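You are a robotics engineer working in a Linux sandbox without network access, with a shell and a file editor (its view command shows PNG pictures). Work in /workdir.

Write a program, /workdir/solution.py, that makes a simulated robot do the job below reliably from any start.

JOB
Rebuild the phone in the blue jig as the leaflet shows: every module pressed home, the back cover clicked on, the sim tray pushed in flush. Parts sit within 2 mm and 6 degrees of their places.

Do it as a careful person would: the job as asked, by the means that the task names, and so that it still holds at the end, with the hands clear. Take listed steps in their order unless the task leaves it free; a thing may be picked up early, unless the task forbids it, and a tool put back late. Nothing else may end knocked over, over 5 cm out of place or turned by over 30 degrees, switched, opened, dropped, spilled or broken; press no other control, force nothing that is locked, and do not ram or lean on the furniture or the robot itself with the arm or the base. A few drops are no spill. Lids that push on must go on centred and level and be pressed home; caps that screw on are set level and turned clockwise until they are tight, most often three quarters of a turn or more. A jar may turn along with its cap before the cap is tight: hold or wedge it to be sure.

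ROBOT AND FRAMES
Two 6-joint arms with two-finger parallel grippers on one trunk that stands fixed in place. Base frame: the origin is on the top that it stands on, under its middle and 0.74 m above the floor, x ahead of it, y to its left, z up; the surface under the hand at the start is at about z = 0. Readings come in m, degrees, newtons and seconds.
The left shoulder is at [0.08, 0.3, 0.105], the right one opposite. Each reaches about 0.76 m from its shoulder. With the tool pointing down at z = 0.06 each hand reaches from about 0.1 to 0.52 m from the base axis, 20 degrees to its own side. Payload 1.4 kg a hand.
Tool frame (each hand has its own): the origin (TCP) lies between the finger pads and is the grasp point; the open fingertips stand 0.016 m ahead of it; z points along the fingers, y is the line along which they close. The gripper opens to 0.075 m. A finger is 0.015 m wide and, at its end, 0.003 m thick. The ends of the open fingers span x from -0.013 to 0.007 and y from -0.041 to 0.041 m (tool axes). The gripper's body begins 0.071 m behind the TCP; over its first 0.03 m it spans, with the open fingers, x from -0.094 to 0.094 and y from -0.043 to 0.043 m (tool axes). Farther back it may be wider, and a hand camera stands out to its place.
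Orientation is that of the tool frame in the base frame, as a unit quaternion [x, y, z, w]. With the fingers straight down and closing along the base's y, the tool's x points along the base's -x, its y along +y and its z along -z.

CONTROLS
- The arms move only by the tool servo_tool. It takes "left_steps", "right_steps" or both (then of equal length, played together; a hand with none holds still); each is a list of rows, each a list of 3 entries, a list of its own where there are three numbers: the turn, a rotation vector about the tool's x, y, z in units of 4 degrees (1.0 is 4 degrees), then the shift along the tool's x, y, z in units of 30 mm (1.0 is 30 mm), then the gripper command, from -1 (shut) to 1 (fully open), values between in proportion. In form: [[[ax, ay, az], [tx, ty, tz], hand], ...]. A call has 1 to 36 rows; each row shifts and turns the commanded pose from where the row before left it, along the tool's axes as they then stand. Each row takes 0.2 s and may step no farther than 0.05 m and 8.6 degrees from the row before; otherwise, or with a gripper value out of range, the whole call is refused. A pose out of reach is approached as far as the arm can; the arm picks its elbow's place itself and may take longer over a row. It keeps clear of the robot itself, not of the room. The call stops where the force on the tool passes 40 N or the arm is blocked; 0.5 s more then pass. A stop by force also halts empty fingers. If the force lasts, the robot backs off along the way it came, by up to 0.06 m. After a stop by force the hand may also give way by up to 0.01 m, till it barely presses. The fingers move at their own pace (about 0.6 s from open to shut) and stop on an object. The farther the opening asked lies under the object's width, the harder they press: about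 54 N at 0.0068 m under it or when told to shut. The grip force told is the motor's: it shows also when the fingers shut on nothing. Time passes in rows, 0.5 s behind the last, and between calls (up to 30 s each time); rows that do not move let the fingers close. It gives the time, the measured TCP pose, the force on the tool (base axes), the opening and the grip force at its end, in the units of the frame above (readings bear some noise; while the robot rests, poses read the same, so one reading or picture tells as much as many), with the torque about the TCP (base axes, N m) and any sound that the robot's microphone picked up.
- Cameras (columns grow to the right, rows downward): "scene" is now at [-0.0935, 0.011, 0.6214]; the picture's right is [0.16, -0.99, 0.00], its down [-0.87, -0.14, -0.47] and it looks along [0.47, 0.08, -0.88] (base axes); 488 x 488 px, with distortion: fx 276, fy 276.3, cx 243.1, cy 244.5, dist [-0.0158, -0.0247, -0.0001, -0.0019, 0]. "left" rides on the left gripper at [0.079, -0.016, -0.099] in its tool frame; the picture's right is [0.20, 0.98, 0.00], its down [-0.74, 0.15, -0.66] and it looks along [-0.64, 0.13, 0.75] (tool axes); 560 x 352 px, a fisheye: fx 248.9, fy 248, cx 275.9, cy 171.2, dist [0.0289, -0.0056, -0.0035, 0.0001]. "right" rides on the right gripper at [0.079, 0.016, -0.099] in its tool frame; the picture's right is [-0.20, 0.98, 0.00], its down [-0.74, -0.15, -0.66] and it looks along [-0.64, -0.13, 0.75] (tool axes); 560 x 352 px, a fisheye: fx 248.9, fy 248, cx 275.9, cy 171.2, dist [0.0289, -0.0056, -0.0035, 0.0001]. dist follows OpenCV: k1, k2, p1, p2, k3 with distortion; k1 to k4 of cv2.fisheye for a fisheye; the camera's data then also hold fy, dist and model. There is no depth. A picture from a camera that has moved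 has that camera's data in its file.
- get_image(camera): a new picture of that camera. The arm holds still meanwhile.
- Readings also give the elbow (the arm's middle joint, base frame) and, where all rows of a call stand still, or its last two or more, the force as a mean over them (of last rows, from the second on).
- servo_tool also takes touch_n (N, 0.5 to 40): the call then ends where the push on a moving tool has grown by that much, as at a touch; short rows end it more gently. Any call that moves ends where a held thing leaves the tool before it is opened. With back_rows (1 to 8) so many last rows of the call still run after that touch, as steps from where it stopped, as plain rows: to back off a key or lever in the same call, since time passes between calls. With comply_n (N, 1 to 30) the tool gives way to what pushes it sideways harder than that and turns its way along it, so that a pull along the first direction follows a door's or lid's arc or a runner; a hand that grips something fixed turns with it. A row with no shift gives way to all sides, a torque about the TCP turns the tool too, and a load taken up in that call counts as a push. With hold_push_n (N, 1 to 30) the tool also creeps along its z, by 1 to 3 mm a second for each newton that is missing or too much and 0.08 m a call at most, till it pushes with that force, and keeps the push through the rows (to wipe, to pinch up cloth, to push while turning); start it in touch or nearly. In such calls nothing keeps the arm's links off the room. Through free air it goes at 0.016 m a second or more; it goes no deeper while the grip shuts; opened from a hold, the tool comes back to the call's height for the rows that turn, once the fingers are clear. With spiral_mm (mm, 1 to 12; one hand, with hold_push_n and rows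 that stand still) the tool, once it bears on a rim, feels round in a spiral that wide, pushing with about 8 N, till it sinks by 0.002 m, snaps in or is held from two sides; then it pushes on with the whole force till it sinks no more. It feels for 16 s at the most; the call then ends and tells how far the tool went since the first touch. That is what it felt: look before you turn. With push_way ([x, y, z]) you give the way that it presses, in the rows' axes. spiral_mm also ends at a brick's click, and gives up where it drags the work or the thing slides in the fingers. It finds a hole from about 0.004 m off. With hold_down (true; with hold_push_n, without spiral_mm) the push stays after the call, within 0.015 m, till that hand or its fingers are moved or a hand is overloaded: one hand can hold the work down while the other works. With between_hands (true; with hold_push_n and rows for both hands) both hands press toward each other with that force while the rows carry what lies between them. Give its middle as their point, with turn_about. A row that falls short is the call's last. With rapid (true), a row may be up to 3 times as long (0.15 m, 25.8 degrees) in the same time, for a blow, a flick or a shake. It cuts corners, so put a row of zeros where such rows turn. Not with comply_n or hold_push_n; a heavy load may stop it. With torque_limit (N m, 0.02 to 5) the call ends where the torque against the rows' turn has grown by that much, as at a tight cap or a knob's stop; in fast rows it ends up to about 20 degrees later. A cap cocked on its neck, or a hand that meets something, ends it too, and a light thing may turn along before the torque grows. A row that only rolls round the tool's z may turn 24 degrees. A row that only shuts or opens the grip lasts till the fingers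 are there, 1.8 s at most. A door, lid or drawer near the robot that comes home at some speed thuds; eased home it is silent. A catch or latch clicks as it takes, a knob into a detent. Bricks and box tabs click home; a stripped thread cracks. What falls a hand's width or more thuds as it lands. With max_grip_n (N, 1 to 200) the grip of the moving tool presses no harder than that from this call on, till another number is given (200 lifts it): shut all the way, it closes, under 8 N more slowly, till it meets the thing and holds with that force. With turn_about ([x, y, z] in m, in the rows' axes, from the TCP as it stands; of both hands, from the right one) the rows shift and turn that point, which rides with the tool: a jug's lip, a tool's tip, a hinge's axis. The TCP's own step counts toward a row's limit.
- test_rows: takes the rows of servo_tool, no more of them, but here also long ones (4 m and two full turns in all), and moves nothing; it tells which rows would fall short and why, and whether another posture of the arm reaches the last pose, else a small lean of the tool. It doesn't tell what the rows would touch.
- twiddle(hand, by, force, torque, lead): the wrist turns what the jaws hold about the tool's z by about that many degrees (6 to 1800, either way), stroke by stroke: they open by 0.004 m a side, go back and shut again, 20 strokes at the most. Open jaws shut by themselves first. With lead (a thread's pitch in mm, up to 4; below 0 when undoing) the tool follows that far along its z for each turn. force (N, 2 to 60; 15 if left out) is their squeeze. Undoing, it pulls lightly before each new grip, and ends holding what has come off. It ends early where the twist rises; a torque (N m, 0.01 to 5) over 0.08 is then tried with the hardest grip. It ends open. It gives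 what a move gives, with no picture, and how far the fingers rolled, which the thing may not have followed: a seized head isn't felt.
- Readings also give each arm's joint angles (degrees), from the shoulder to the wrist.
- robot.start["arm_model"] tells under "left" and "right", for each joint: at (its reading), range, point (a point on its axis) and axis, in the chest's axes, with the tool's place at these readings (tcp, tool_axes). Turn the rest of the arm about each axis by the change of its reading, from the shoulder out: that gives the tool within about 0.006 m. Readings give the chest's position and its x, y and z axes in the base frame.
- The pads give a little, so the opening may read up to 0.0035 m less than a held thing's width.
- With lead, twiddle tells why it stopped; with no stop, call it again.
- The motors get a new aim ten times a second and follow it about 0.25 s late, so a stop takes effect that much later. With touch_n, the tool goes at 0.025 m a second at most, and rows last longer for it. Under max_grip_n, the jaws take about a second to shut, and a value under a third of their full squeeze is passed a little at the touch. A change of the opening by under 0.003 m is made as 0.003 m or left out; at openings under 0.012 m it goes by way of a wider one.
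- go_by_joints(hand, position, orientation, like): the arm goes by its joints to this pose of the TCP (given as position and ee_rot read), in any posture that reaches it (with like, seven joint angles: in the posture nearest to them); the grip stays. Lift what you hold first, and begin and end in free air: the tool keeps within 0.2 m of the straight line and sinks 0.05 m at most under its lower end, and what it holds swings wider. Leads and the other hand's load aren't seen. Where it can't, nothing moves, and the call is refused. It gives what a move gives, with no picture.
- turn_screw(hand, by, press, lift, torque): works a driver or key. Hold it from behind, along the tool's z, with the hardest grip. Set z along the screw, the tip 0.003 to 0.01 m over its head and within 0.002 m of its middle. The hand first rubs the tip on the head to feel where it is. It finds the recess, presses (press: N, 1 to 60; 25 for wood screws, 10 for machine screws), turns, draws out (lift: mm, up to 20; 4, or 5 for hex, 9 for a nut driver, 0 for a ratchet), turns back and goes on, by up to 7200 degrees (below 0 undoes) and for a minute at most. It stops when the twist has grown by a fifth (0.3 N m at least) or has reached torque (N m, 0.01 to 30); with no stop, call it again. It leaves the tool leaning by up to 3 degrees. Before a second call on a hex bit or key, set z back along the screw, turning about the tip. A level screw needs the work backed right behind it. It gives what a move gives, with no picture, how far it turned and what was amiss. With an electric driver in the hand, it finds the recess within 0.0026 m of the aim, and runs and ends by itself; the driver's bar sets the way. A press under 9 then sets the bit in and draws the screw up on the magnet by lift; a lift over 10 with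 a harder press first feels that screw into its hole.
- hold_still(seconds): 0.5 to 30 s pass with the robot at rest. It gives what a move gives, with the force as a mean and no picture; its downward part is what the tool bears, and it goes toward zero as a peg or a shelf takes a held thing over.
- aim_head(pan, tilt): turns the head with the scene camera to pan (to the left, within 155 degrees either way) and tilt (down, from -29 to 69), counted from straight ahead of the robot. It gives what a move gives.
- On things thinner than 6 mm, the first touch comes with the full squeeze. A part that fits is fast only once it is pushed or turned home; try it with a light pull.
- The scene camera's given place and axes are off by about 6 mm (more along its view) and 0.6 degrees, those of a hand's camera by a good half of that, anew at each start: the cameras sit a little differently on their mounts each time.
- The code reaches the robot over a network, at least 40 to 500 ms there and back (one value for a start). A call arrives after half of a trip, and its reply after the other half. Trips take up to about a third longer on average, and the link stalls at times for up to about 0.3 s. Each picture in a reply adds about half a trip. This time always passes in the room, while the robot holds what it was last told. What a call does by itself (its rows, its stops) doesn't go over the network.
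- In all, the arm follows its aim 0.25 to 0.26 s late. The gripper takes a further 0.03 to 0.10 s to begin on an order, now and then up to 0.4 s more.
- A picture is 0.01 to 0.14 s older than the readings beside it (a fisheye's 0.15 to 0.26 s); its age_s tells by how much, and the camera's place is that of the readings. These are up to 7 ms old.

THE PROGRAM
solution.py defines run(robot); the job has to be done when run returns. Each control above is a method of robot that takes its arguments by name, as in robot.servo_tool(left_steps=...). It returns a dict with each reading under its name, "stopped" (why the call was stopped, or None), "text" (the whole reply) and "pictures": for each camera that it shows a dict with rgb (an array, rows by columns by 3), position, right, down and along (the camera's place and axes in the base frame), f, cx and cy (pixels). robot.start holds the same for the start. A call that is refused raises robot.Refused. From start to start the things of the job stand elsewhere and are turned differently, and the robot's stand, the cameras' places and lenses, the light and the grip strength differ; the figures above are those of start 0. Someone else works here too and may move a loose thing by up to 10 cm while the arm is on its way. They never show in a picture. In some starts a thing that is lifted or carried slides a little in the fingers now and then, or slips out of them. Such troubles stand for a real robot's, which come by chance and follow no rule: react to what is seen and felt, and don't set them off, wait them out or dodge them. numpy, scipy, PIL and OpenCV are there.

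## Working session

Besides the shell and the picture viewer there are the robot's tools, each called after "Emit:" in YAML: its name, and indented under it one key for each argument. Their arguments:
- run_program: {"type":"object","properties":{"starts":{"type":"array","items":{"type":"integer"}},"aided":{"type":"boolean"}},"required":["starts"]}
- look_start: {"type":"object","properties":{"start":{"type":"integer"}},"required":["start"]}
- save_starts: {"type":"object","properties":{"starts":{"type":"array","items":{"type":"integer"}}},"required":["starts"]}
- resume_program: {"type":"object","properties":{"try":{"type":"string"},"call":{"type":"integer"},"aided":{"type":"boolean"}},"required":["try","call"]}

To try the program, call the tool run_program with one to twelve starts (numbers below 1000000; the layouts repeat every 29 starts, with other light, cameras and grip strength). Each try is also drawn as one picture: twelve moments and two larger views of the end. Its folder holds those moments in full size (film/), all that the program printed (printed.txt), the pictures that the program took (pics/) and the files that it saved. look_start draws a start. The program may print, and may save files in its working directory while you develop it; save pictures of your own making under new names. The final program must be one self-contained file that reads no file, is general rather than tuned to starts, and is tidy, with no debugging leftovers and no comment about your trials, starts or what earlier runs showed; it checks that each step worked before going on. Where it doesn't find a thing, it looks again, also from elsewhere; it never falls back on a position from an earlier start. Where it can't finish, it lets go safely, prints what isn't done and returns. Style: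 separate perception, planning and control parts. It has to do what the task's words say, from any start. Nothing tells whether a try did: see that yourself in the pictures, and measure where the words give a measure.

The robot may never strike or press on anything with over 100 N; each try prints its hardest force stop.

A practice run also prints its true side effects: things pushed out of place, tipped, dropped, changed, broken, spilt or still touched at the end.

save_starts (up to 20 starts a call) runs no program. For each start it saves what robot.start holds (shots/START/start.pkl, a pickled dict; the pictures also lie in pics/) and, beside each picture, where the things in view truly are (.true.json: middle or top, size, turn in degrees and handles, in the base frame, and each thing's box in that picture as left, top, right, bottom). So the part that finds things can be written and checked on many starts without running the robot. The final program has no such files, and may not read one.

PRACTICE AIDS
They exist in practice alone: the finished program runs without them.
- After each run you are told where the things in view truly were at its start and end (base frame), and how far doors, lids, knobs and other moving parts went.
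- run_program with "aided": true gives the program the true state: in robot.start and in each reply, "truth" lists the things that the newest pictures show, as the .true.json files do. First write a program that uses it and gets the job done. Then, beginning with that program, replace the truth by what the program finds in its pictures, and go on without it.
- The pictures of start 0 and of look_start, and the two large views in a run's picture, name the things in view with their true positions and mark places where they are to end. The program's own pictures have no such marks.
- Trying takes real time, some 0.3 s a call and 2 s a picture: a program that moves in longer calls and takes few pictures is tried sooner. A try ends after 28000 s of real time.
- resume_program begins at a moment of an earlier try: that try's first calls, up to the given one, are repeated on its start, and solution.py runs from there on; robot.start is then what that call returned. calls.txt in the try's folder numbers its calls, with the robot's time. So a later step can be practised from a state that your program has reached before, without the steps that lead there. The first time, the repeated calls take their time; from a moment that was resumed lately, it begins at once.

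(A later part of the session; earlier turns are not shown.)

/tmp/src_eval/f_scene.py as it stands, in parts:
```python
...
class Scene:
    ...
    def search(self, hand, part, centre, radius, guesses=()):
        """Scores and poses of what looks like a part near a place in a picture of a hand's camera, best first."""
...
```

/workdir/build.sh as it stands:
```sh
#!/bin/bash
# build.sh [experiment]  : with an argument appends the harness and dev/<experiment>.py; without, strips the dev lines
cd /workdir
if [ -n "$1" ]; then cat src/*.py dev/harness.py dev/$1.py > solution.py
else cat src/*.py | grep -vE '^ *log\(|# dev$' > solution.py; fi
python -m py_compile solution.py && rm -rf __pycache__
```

```bash
cd /workdir && cat src/c_vision.py
```

```text
# ----------------------------------------------------------------------------
# Perception: cameras, drawing of models, and fitting them to pictures.
# ----------------------------------------------------------------------------

class Lens:
    """Projection of one camera, with a table of rays, several to a pixel."""

    FINE = 2

    def __init__(self, picture):
        self.focal = np.array([picture["f"], picture["fy"]], float)
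        self.centre = np.array([picture["cx"], picture["cy"]], float)
        self.dist = np.array(picture["dist"], float)
        self.model = picture["model"]
        self.fisheye = self.model == "fisheye"
        self.height, self.width = picture["rgb"].shape[:2]
        n = self.FINE
        row, column = np.mgrid[:self.height * n, :self.width * n]
        fine = np.stack([column + (row % n + 0.5) / n, row + (n - 0.5 - column % n) / n], -1) / n - 0.5
        self.fine_rays = np.ascontiguousarray(np.moveaxis(self.rays(fine), -1, 0), np.float32)
        self.pixel_rays = self.rays(np.stack(np.mgrid[:self.height, :self.width][::-1], -1))
        self.usable = self.pixel_rays[..., 2] > np.cos(np.radians(60))

    def reduced(self, scale):
        """The same lens with pixels that are so many times larger."""
        (f, fy), (cx, cy) = self.focal / scale, (self.centre + 0.5) / scale - 0.5
        return Lens({"f": f, "fy": fy, "cx": cx, "cy": cy, "dist": self.dist, "model": self.model,
                     "rgb": np.empty((self.height // scale, self.width // scale))})

    def _bend(self, flat):
        """Distorted image coordinates of ideal ones."""
        r2 = (flat ** 2).sum(-1, keepdims=True)
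        if self.fisheye:
            return flat * (1 + r2 * np.polyval(self.dist[::-1], r2))
        k1, k2, p1, p2, k3 = self.dist
        x, y = flat[..., :1], flat[..., 1:]
        skew = np.concatenate([2 * p1 * x * y + p2 * (r2 + 2 * x * x),
                               2 * p2 * x * y + p1 * (r2 + 2 * y * y)], -1)
        return flat * (1 + r2 * np.polyval([k3, k2, k1], r2)) + skew

    def project(self, points):
        """Pixels of points given in the camera's axes."""
        if self.fisheye:
            off_axis = np.maximum(np.linalg.norm(points[..., :2], axis=-1, keepdims=True), 1e-9)
            flat = points[..., :2] / off_axis * np.minimum(np.arctan2(off_axis, points[..., 2:]), 1.6)
        else:
            flat = np.clip(points[..., :2] / np.maximum(points[..., 2:], 1e-3), -1.1, 1.1)
        return self._bend(flat) * self.focal + self.centre

    def shows(self, points):
        """The share of some points, given in the camera's axes, that is in the usable picture."""
        pixels = self.project(points).round().astype(int)
        pixels = pixels[((pixels >= 0) & (pixels < (self.width, self.height))).all(1)]
        return self.usable[pixels[:, 1], pixels[:, 0]].sum() / len(points)

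    def rays(self, pixels):
        """Unit directions of pixels, in the camera's axes."""
        bent = (np.asarray(pixels, float) - self.centre) / self.focal
        flat = bent.copy()
        for _ in range(6):
            flat += bent - self._bend(flat)
        size = np.maximum(np.linalg.norm(flat, axis=-1, keepdims=True), 1e-9)
        angle = size if self.fisheye else np.arctan(size)
        return np.concatenate([flat / size * np.sin(angle), np.cos(angle)], -1)


@dataclass
class Body:
    """A model in a camera's view. `freedom` is how far it may be off (shift and
    turn in its own axes, about `pivot`); None holds it. A `mask` only hides."""
    solids: list
    pose: np.ndarray
    freedom: tuple = None
    pivot: tuple = (0, 0, 0)
    mask: bool = False
    covariance: np.ndarray = None
    match: float = 0.0
    evidence: float = 0.0
    pixels: int = 0


def window_of(lens, bodies, margin):
    """The part of the picture that holds these bodies, as a pair of slices."""
    pixels = np.vstack([lens.project(carry(body.pose, solid.cage))
                        for body in bodies for solid in body.solids])
    size = (lens.width, lens.height)
    low = np.clip(pixels.min(0) - margin, 0, size).astype(int)
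    high = np.clip(pixels.max(0) + margin + 1, 0, size).astype(int)
    return slice(low[1], high[1]), slice(low[0], high[0])


class Drawing:
    """Bodies ray-cast into a window. Faces of a body that have one colour and
    one direction form a patch; patch 0 is the background. Up is the first body's z unless it is given."""

    def __init__(self, lens, bodies, window, up=None):
        n = lens.FINE
        rows, columns = window
        rays = lens.fine_rays[:, rows.start * n:rows.stop * n, columns.start * n:columns.stop * n]
        self.shape = rows.stop - rows.start, columns.stop - columns.start
        self.fine = n
        self.nearness = np.zeros(rays.shape[1:], np.float32)
        self.patch = np.zeros(rays.shape[1:], np.int32)
        patches = {(-1, "table", True): 0}
        corner = np.array([columns.start, rows.start])
        for index, body in enumerate(bodies):
            eye, sky = inverse(body.pose)[:3, 3], (bodies[0].pose[:3, 2] if up is None else up) @ body.pose[:3, :3]
            cages = lens.project(carry(body.pose, np.vstack([solid.cage for solid in body.solids])))
            starts = np.cumsum([0] + [len(solid.cage) for solid in body.solids[:-1]])
            lows = np.maximum((np.minimum.reduceat(cages, starts) - corner - 1) * n, 0).astype(int)
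            highs = np.maximum((np.maximum.reduceat(cages, starts) - corner + 2) * n, 0).astype(int)
            for solid, low, high in zip(body.solids, lows, highs):
                area = slice(low[1], high[1]), slice(low[0], high[0])
                gap = solid.offsets - solid.normals @ eye
                front = gap < 0
                if self.patch[area].size == 0 or not front.any():
                    continue
                slopes = solid.normals @ body.pose[:3, :3].T / np.where(abs(gap) < 1e-6, 1e-6, gap)[:, None]
                local = rays[(slice(None),) + area]
                entries = np.tensordot(slopes[front].astype(np.float32), local, 1)
                exits = np.tensordot(slopes[~front].astype(np.float32), local, 1)
                enter, leave, present = entries.min(0), exits.max(0), self.nearness[area]
                if solid.floor is None:
                    hit = enter > np.maximum(leave, present)
                    normals, face, depth = solid.normals[front], entries[:, hit].argmin(0), enter
                else:
                    hit = (enter > present) & (leave < present)
                    normals, face, depth = -solid.normals[~front], exits[:, hit].argmax(0), leave
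                keys = [(index, solid.floor if solid.floor and normal[2] > 0.99 else solid.colour, normal @ sky > 0.42,
                         *np.round(normal * 1.2).astype(int).tolist()) for normal in normals]
                present[hit] = depth[hit]
                self.patch[area][hit] = np.array([patches.setdefault(key, len(patches)) for key in keys])[face]
        self.keys = list(patches)
        self.owner = np.array([key[0] for key in patches])
        self.colours = np.array([np.multiply(COLOURS[key[1]], 1.0 if key[2] else 0.6) for key in patches])

    def coarse(self, fine_map):
        return cv2.resize(fine_map.astype(np.float32), self.shape[::-1], interpolation=cv2.INTER_AREA)

    def paint(self, colours=None):
        return self.coarse((self.colours if colours is None else colours).astype(np.float32)[self.patch])

    def share(self, indices):
        """How much of each pixel shows one of these bodies."""
        return self.coarse(np.isin(self.owner, indices)[self.patch])

    def cover(self):
        """Sparse matrix: how much of each pixel shows each patch."""
        height, width = self.shape
        n = self.fine
        patches = self.patch.reshape(height, n, width, n).transpose(0, 2, 1, 3).ravel()
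        matrix = sparse.csr_matrix((np.full(patches.size, 1 / n ** 2), patches,
                                    np.arange(0, patches.size + 1, n * n)), (height * width, len(self.owner)))
        matrix.sum_duplicates()
        return matrix

    def foremost(self, reach):
        """Nearness and body of the nearest surface within reach of each pixel."""
        nearness = self.nearness[::self.fine, ::self.fine]
        owner = self.owner[self.patch[::self.fine, ::self.fine]]
        code = np.floor(nearness * 1e7) * 32 + owner + 1
        code = cv2.dilate(code, np.ones((2 * reach + 1,) * 2, np.uint8))
        return code // 32 / 1e7, (code % 32).astype(int) - 1


def soften(image, sigma):
    return cv2.GaussianBlur(image, (0, 0), sigma, borderType=cv2.BORDER_REPLICATE)


def grow(mask, reach):
    return cv2.dilate(mask.astype(np.uint8), np.ones((2 * reach + 1,) * 2, np.uint8)) > 0


def image_flow(lens, body, points):
    """Pixels that points of a body move per mm of its shift and degree of its turn."""
    pivot = body.pose @ pose(body.pivot)
    axes, lever = pivot[:3, :3].T, points - pivot[:3, 3]
    motions = [np.broadcast_to(axis, points.shape) for axis in axes]
    motions += [np.radians(np.cross(axis, lever)) for axis in axes]
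    here = lens.project(points)
    return np.stack([(lens.project(points + 0.01 * motion) - here) / 0.01 for motion in motions], -1)


def visible_area(lens, drawing, bodies, window, reach):
    hidden = drawing.share([i for i, body in enumerate(bodies) if body.mask]) > 0
    return lens.usable[window] & ~grow(hidden, reach)


def texture(image, scale, reach=3.0):
    """Local contrasts of brightness and hue, at a reduced size."""
    logarithm = np.log(image + 20)
    grey = logarithm.mean(-1, keepdims=True)
    mixed = (0.6 * grey + 1.6 * (logarithm - grey)).astype(np.float32)
    if scale > 1:
        height, width = mixed.shape[0] // scale, mixed.shape[1] // scale
        mixed = cv2.resize(mixed[:height * scale, :width * scale], (width, height), interpolation=cv2.INTER_AREA)
    return soften(mixed, 0.6) - soften(mixed, reach)


def align_body(lens, image, bodies, body, reach, scale):
    """Rough alignment from up to `reach` pixels off: small tiles of the drawing are
    matched all around their places, and the pose that suits most of them is taken."""
    half, radius = 5, int(np.ceil(reach / scale))
    window = window_of(lens, [body], (half + 2) * scale)
    window = tuple(slice(part.start // scale * scale, part.stop // scale * scale) for part in window)
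    if min(part.stop - part.start for part in window) < (2 * half + 2) * scale:
        return 0.0
    drawing = Drawing(lens, [other for other in bodies if not other.mask], window)
    index = [other is body for other in bodies if not other.mask].index(True)
    drawn = texture(drawing.paint(), scale)
    border = radius + half
    seen = cv2.copyMakeBorder(texture(image, scale), *[border] * 4, cv2.BORDER_CONSTANT)
    nearness, owner = (layer[scale // 2::scale, scale // 2::scale] for layer in drawing.foremost(2 * scale))
    clear = visible_area(lens, Drawing(lens, bodies, window), bodies, window, 3 * scale)
    strength = np.linalg.norm(np.stack(np.gradient(drawn, axis=(0, 1)), -1), axis=(2, 3))
    strength *= (owner == index) & clear[scale // 2::scale, scale // 2::scale]
    spots = np.argwhere(strength[half:-half, half:-half] > 0.04) + half
    if len(spots) < 12:
        return 0.0
    spots = spots[np.random.default_rng(0).permutation(len(spots))[:160]]
    origin = np.array([window[0].start, window[1].start]) // scale
    scores = []
    for row, column in spots:
        tile = drawn[row - half:row + half + 1, column - half:column + half + 1]
        top, left = origin + (row, column)
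        area = seen[top:top + 2 * border + 1, left:left + 2 * border + 1]
        power = cv2.boxFilter((area ** 2).sum(-1), -1, tile.shape[:2], normalize=False)[half:-half, half:-half]
        own = (tile ** 2).sum()
        scores.append(cv2.matchTemplate(area, tile, cv2.TM_CCORR) / np.sqrt(own * (power + 0.15 * own)))
    scores = np.array(scores).reshape(len(spots), -1)
    liking = np.exp(9 * (scores - 0.5)) + 0.3
    shifts = np.stack(np.mgrid[-radius:radius + 1, -radius:radius + 1][::-1], -1).reshape(-1, 2).astype(float)
    pixels = (spots + origin)[:, ::-1] * scale + (scale - 1) / 2
    flow = image_flow(lens, body, lens.rays(pixels) / nearness[tuple(spots.T)][:, None]) / scale
    stiffness = np.diag(1 / np.square(body.freedom))
    gain = np.linalg.solve(np.einsum("pia,pib->ab", flow, flow) / len(spots) + 0.02 * stiffness, flow.mean(0).T)
    votes = soften(np.log(liking).mean(0).reshape(2 * radius + 1, -1), 1.2).ravel()
    step = gain @ shifts[np.argmax(votes - 0.01 * np.einsum("si,ai,ab,bj,sj->s", shifts, gain, stiffness, gain, shifts))]
    for width in (4, 3, 3, 2, 2, 2, 1.4, 1.4, 1.4, 1, 1, 1, 1):
        apart = shifts - (flow @ step)[:, None]
        belief = liking * np.exp(-(apart ** 2).sum(-1) / (2 * width ** 2))
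        belief /= belief.sum(1, keepdims=True) + 1e-9
        mean = np.einsum("ps,psi->pi", belief, apart)
        scatter = (apart * belief[..., None]).transpose(0, 2, 1) @ apart - mean[:, :, None] * mean[:, None]
        values, vectors = np.linalg.eigh(np.eye(2) - scatter / width ** 2)
        firmness = vectors * values.clip(0.25, 1)[:, None] @ vectors.transpose(0, 2, 1)
        trust = 0.2 / width ** 2
        information = trust * np.einsum("pia,pij,pjb->ab", flow, firmness, flow) + stiffness
        step = step + np.linalg.solve(information, trust * np.einsum("pia,pi->a", flow, mean) - stiffness @ step)
    body.pose = body.pose @ pose(body.pivot) @ pose(step[:3], step[3:]) @ inverse(pose(body.pivot))
    return float((belief * scores).sum(1).mean())


class Comparison:
    """A drawing set against the picture. The patches' colours, a slowly changing
    light and the sharpness are fitted first, so that only the geometry is left to differ."""

    BLUR = 0.7
    LIGHT_REACH = 5.0
    COLOUR_TRUST = 0.6

    def __init__(self, lens, image, bodies, window):
        self.drawing = drawing = Drawing(lens, bodies, window)
        self.seen = image[window]
        prior = soften(drawing.paint(), self.BLUR)
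        seams = (cv2.morphologyEx(drawing.patch.astype(np.float32), cv2.MORPH_GRADIENT, np.ones((3, 3), np.uint8)) > 0)
        self.valid = visible_area(lens, drawing, bodies, window, 3) & grow(drawing.coarse(seams) > 0, 2)
        model = self._fit_colours(prior)
        self.slope = np.stack(np.gradient(model, axis=(1, 0)), -1)
        crispness = model - soften(model, 0.9)
        amount = ((self.seen - model) * crispness)[self.valid].sum() / ((crispness[self.valid] ** 2).sum() + 1)
        self.model = model + np.clip(amount, -1.0, 1.0) * crispness
        self.error = self.seen - self.model
        contrast = cv2.dilate(np.linalg.norm(self.slope, axis=(2, 3)), np.ones((3, 3), np.uint8))
        self.weight = self.valid / (50 + (0.2 * contrast) ** 2 + soften((self.error ** 2).sum(-1), 0.8))

    def _fit_colours(self, prior):
        drawing, used = self.drawing, self.valid.ravel()
        gain = (self.seen[self.valid].sum(0) + 1) / (prior[self.valid].sum(0) + 1)
        expected = drawing.colours * gain
        taps = cv2.getGaussianKernel(5, self.BLUR).ravel()
        height, width = drawing.shape
        down, across = (sparse.diags(taps, np.arange(-2, 3), (size, size)) for size in drawing.shape)
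        cover = (sparse.kron(down, sparse.eye(width), "csr")[used] @
                 (sparse.kron(sparse.eye(height), across, "csr") @ drawing.cover()))
        cover = sparse.diags(1 / np.asarray(cover.sum(1)).ravel()) @ cover
        normal = (cover.T @ cover).toarray() + self.COLOUR_TRUST * np.eye(len(expected))
        weight = self.valid[..., None].astype(np.float32)
        brightness = soften(self.seen * weight, self.LIGHT_REACH) + 0.5
        self.light = np.ones_like(prior)
        for _ in range(3):
            target = (self.seen / self.light)[self.valid]
            self.colours = np.linalg.solve(normal, cover.T @ target + self.COLOUR_TRUST * expected).clip(1)
            model = soften(drawing.paint(self.colours), self.BLUR)
            self.light = brightness / (soften(model * weight, self.LIGHT_REACH) + 0.5)
        return model * self.light


def fit_bodies(lens, image, bodies, rounds=4, focus=None):
    """Fine alignment: move the free bodies until their drawing agrees with the picture."""
    free = [(i, body, body.pose.copy()) for i, body in enumerate(bodies) if body.freedom is not None]
    for _ in range(rounds):
        window = window_of(lens, focus or [body for _, body, _ in free], 5)
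        if min(part.stop - part.start for part in window) < 8:
            return
        state = Comparison(lens, image, bodies, window)
        nearness, owner = state.drawing.foremost(3)
        seen_slope = np.stack(np.gradient(state.seen, axis=(1, 0)), -1)
        largest = 0.0
        for index, body, start in free:
            mine = (owner == index) & state.valid
            flow = image_flow(lens, body, lens.pixel_rays[window][mine] / nearness[mine, None])
            change = -(state.slope[mine] @ flow)
            weighted = change * state.weight[mine, None, None] / 4
            information = np.einsum("pca,pcb->ab", weighted, change)
            pull = np.einsum("pca,pc->a", weighted, state.error[mine])
            stiffness = 1 / np.square(body.freedom)
            pivot = body.pose @ pose(body.pivot)
            offset = twist_of(inverse(start @ pose(body.pivot)) @ pivot)
            covariance = np.linalg.inv(information + np.diag(stiffness))
            step = covariance @ (1.3 * pull - stiffness * offset)
            body.pose = pivot @ pose(step[:3], step[3:]) @ inverse(pose(body.pivot))
            body.covariance = covariance
            body.pixels = int(mine.sum())
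            body.match = float((seen_slope[mine] * state.slope[mine]).sum() /
                               (np.linalg.norm(seen_slope[mine]) * np.linalg.norm(state.slope[mine]) + 1e-9))
            largest = max(largest, np.sqrt(np.square(flow @ step).sum() / max(body.pixels, 1)))
        if largest < 0.04:
            return


def weigh_evidence(lens, image, bodies, body):
    """How much better the picture agrees with the models' own colours with this body than without."""
    window = window_of(lens, [body], 8)
    if min(part.stop - part.start for part in window) < 8:
        return 0.0
    drawings = [Drawing(lens, group, window) for group in (bodies, [other for other in bodies if other is not body])]
    area = grow(drawings[0].share([[other is body for other in bodies].index(True)]) > 0.5, 2)
    area &= visible_area(lens, drawings[0], bodies, window, 1)
    if area.sum() < 40:
        return 0.0
    seen, *drawn = (texture(picture, 1, 4.0)[area].ravel()
                    for picture in [image[window]] + [soften(drawing.paint(), 0.7) for drawing in drawings])
    present, absent = (seen @ one / (np.linalg.norm(seen) * np.linalg.norm(one) + 1e-9) for one in drawn)
    return float(present - max(absent, 0))


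def weigh_markings(lens, image, bodies):
    """Whether the markings inside the last body's outline show in the picture: above zero
    if they do, below if they do not, and zero if the model has none on this side."""
    window = window_of(lens, bodies[-1:], 3)
    drawing = Drawing(lens, bodies, window)
    inside = np.float32(~grow(drawing.share([len(bodies) - 1]) < 0.9, 2) & visible_area(lens, drawing, bodies, window, 2))[..., None]
    seen, drawn = ((layer - soften(layer * inside, 2.5) / (soften(inside, 2.5)[..., None] + 1e-6)) * inside
                   for layer in (np.log(soften(picture, 0.6) + 20) for picture in (image[window], drawing.paint())))
    strength = (drawn ** 2).sum()
    agreement = (seen * drawn).sum() / (np.sqrt((seen ** 2).sum() * strength) + 1e-9)
    return (agreement - 0.3) * strength / (strength + 0.1)


def measure(lens, image, bodies, subject):
    """Fit one body among others to a picture. Returns whether it is there."""
    if max(subject.freedom[:2]) > 2:
        align_body(lens, image, bodies, subject, 7, 1)
    fit_bodies(lens, image, bodies, 6)
    subject.evidence = weigh_evidence(lens, image, bodies, subject)
    return subject.match > 0.45 and subject.evidence > 0.1
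```

```bash
cd /workdir && ./build.sh && cat > dev/tidy.py <<'E'
import ast,re,collections
src=open('/workdir/solution.py').read(); tree=ast.parse(src)
names=collections.Counter(re.findall(r'[A-Za-z_][A-Za-z_0-9]*',src))
loads=collections.Counter()
for n in ast.walk(tree):
    if isinstance(n,ast.Name) and isinstance(n.ctx,ast.Load): loads[n.id]+=1
    if isinstance(n,ast.Attribute) and isinstance(n.ctx,ast.Load): loads[n.attr]+=1
defs=set()
for n in ast.walk(tree):
    if isinstance(n,(ast.FunctionDef,ast.ClassDef)): defs.add(n.name)
    if isinstance(n,ast.alias): defs.add((n.asname or n.name))
    if isinstance(n,ast.Name) and isinstance(n.ctx,ast.Store): defs.add(n.id)
    if isinstance(n,ast.Attribute) and isinstance(n.ctx,ast.Store): defs.add(n.attr)
print('never read:',sorted(d for d in defs if not loads[d] and not d.startswith('_')))
for f in ast.walk(tree):
    if isinstance(f,ast.FunctionDef):
        used={n.id for n in ast.walk(f) if isinstance(n,ast.Name) and isinstance(n.ctx,ast.Load)}
        st={n.id for n in ast.walk(f) if isinstance(n,ast.Name) and isinstance(n.ctx,ast.Store)}|{a.arg for a in f.args.args}
        if st-used-{'_','self'}: print(' unused in',f.name,st-used-{'_','self'})
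L=src.split('\n'); print(len(L),'lines; >120:',sum(len(l)>120 for l in L),'>130:',sum(len(l)>130 for l in L))
print('log/dev left:',[i for i,l in enumerate(L,1) if re.search(r'\blog\(|true_of|# dev|truth',l) and 'np.log' not in l])
print('no docstring:',[f.name for f in ast.walk(tree) if isinstance(f,(ast.FunctionDef,ast.ClassDef)) and not ast.get_docstring(f) and f.end_lineno-f.lineno>8])
E
python dev/tidy.py; awk 'length>120{print FILENAME":"FNR": "length}' src/*.py | wc -l; grep -n "COLOURS\b" src/*.py | wc -l
```

```text
never read: ['least_squares', 'run']
2269 lines; >120: 38 >130: 2
log/dev left: []
no docstring: ['jig_solids', 'Scene', 'Job', 'run', '__post_init__', '__init__', '__init__', '__init__', '_fit_colours', '__init__', '__init__', '__init__', 'pick']
41
5
```

```bash
cd /workdir && awk 'length>120 && !/^ *log\(/{print FILENAME":"FNR":"$0}' src/*.py; grep -n "align_body(\|focus\|fit_bodies(" src/*.py dev/harness.py | cut -c1-140; python - <<'E'
import re
s=open('/workdir/solution.py').read()
cols=re.findall(r'"(\w+)": \(\d+, \d+, \d+\)',s); print([c for c in cols if s.count('"%s"'%c)<2])
E
```

```text
src/b_models.py:59:GRIPPER_BODY = np.array([*product((-94, -47, 47, 94), (-43, 0, 43), (-87.5, -117.5)), *product((-10,), (-85, 85), (-70,)),
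src/b_models.py:129:    return [box(0, 0, side, side, 0, 5.1, "steel"), disc(0, 0, barrel, 1, 7.8, colour), disc(0, 0, glass, 1, 7.9, "glass")]
src/b_models.py:141:    [box(0, 0, 53.7, 32.1, 0, 1.6, "green"), box(-10, 0, 23, 19, 1, 3.65, "chip"), box(-10, 0, 12.1, 12.2, 1, 3.75, "die"),
src/b_models.py:143:    "board rest", (-45, 30, 39.5, 20.5, 14.3), (0, 29.3, DECK), both_ways(53.7, 32, -1.2) + [Grip(ACROSS_Y, (-10, 0, 1.6), 19)])
src/c_vision.py:240:    step = gain @ shifts[np.argmax(votes - 0.01 * np.einsum("si,ai,ab,bj,sj->s", shifts, gain, stiffness, gain, shifts))]
src/c_vision.py:355:    inside = np.float32(~grow(drawing.share([len(bodies) - 1]) < 0.9, 2) & visible_area(lens, drawing, bodies, window, 2))[..., None]
src/d_search.py:49:        scores[abs(wrap(yaws - yaws[turn])) < 50, max(row - near, 0):row + near, max(column - near, 0):column + near] = -1
src/d_search.py:102:            looks = [np.multiply(COLOURS[colour], shade) + glare for shade in self.SHADES[upward] for glare in self.GLARES]
src/d_search.py:103:            density = np.mean([self._density(self.seen - tones((look * self.light).clip(0, 255)), self.OTHER_SPREAD) for look in looks], 0)
src/d_search.py:104:            self.known[colour, upward] = np.float32(self.visible * (np.log(density + self.CHANCE / 4) - self.likeness + 0.7))
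src/d_search.py:141:                        maps[face] = np.pad(cv2.resize(odds, (lens.width, lens.height), interpolation=cv2.INTER_AREA), reach)
src/d_search.py:143:                    area = maps[face][window[0].start:window[0].stop + 2 * reach, window[1].start:window[1].stop + 2 * reach]
src/d_search.py:153:        """How much of the last body's main colour there is around it: little for a thing, much for a patch of a larger one."""
src/e_estimate.py:58:            step = np.linalg.solve(slope @ slope.transpose(0, 2, 1) + 1e-4 * np.eye(6), slope @ error[..., None])[..., 0]
src/e_estimate.py:83:        self.covariance = np.diag(np.r_[np.tile(np.r_[self.ARM_DOUBT, self.PLAY], len(chains)), np.ones(4 * len(things))] ** 2)
src/f_scene.py:71:    return (where.holder == "jig" and (abs(where.pose[:2, 3] - part.seat[:2]) < shift).all() and tilt_of(where.pose) < 20
src/f_scene.py:126:        return [*FIXTURES, *(other.name for other, where in self.parts.items() if where.holder == other.name != part.name)]
src/f_scene.py:135:        return lambda points: np.max([surface(solids, carry(inverse(place), points)[:, :2]) for solids, place in groups], 0)
src/f_scene.py:141:            if (abs((inverse(self.estimate.place(holder)) @ place)[:2, 3]) < FIXTURES[holder][0].cage[-1, :2] + 10).all():
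src/f_scene.py:179:        seen, inside, _ = top_view(self.lens, picture["rgb"].astype(np.float32), camera_pose(picture), WORK_AREA, 0, CELL)
src/f_scene.py:222:        return np.any([(abs((cells - place[:2, 3]) @ place[:2, :2]) < half + margin).all(-1) for place, half in places], 0)
src/f_scene.py:231:        """How high the unknown things that stood beyond the arms' feet at first may be, if they are as steep as the leaflet."""
src/f_scene.py:337:        by_colour = [guess for spot in backdrop.spots(camera, part, area, 4) for guess in backdrop.guesses(camera, part, spot)]
src/f_scene.py:342:            for x, y, yaw, _ in propose_places(self.lens, backdrop.strange, camera, solids, area, ground + part.size[2], cell, 3):
src/g_plan.py:91:        ways += [(rank, leaning_pose(grip.point, yaw, pitch), grip.width, spare, 10 * rank + 0.8 * abs(pitch - grip.pitches[0]))
src/g_plan.py:121:        clear = [(points[:, 2] > scene.skyline(points)).all() for points in (carry(tip, hand_outline(WIDEST)) for tip in tips)]
src/g_plan.py:141:                found.append((legs[0][0].cost + legs[1][0].cost + 0.05 * np.linalg.norm(place[:2, 3] - here[:2, 3]), place))
src/g_plan.py:159:            middle = flat_pose(*carry(place, size * (0, 0, 0.5) + shift * np.eye(3)[along]), yaw) @ pose(turn=(roll, 0, 0))
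src/g_plan.py:160:            ways.append((len(part.grips) + axis, middle @ on_its_corner(hand_pose((0, 0, 0), 0, pitch), np.array([0, 0, -5])),
src/g_plan.py:166:        for (kind, tip, width, spare, cost), extra, free in zip(ways, strain(scene, side, [[tip] for tip in tips]), clear):
src/g_plan.py:168:                found.append(with_room(Grasp(side, kind, inverse(place) @ tip, width, spare, cost + extra), place, relief))
src/g_plan.py:219:    return [end @ hand_pose((-2.7, 0, 0), yaw, pitch) @ pose((2.5, 0, 0)) for pitch in (0, 10, -10, 20, -20) for yaw in ACROSS_X]
src/h_control.py:164:        """Push on what the tip touches with one force after another, at most `until` a sound is heard, then ease off."""
src/h_control.py:175:        if abs(self.slack).max() > self.LOST_TRACK:  # the robot drops a command that lies far beyond the hand in free air
src/i_job.py:18:        self.estimate = Estimate({side: Chain(start["arm_model"][side], start["chest position"]) for side in ("left", "right")})
src/i_job.py:62:            above, inward = at_height(tip, max(TRAVEL_HEIGHT, tip[2, 3])), [hand.chain.points[0, :2], (0, 0)] - tip[:2, 3]
src/i_job.py:95:        in_use = {"jig", *(where.holder for where in self.scene.parts.values() if where.holder in FIXTURES or not where.astray)}
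src/i_job.py:171:        ways = sorted(grasps(self.scene, part, places), key=lambda way: way.cost + sum(map(way.likeness, self.tried[part])))
src/c_vision.py:202:def align_body(lens, image, bodies, body, reach, scale):
src/c_vision.py:301:def fit_bodies(lens, image, bodies, rounds=4, focus=None):
src/c_vision.py:305:        window = window_of(lens, focus or [body for _, body, _ in free], 5)
src/c_vision.py:366:        align_body(lens, image, bodies, subject, 7, 1)
src/c_vision.py:367:    fit_bodies(lens, image, bodies, 6)
src/f_scene.py:195:                align_body(self.lens, image, [body], body, 5, 1)
src/f_scene.py:196:                fit_bodies(self.lens, image, [body], 5)
src/f_scene.py:251:            align_body(hand.lens, image, [fingers, palm], fingers, reach, scale)
src/f_scene.py:253:        fit_bodies(hand.lens, image, [fingers, palm], 8)
src/f_scene.py:271:            align_body(hand.lens, image, bodies, anchor, reach, scale)
src/f_scene.py:274:        fit_bodies(hand.lens, image, bodies, 5)
dev/harness.py:29:def snap(scene, hand, name, focus=None, k=3):
dev/harness.py:31:    w = window_of(hand.lens, [focus or bodies[0]], 25 if focus else 8)
[]
```

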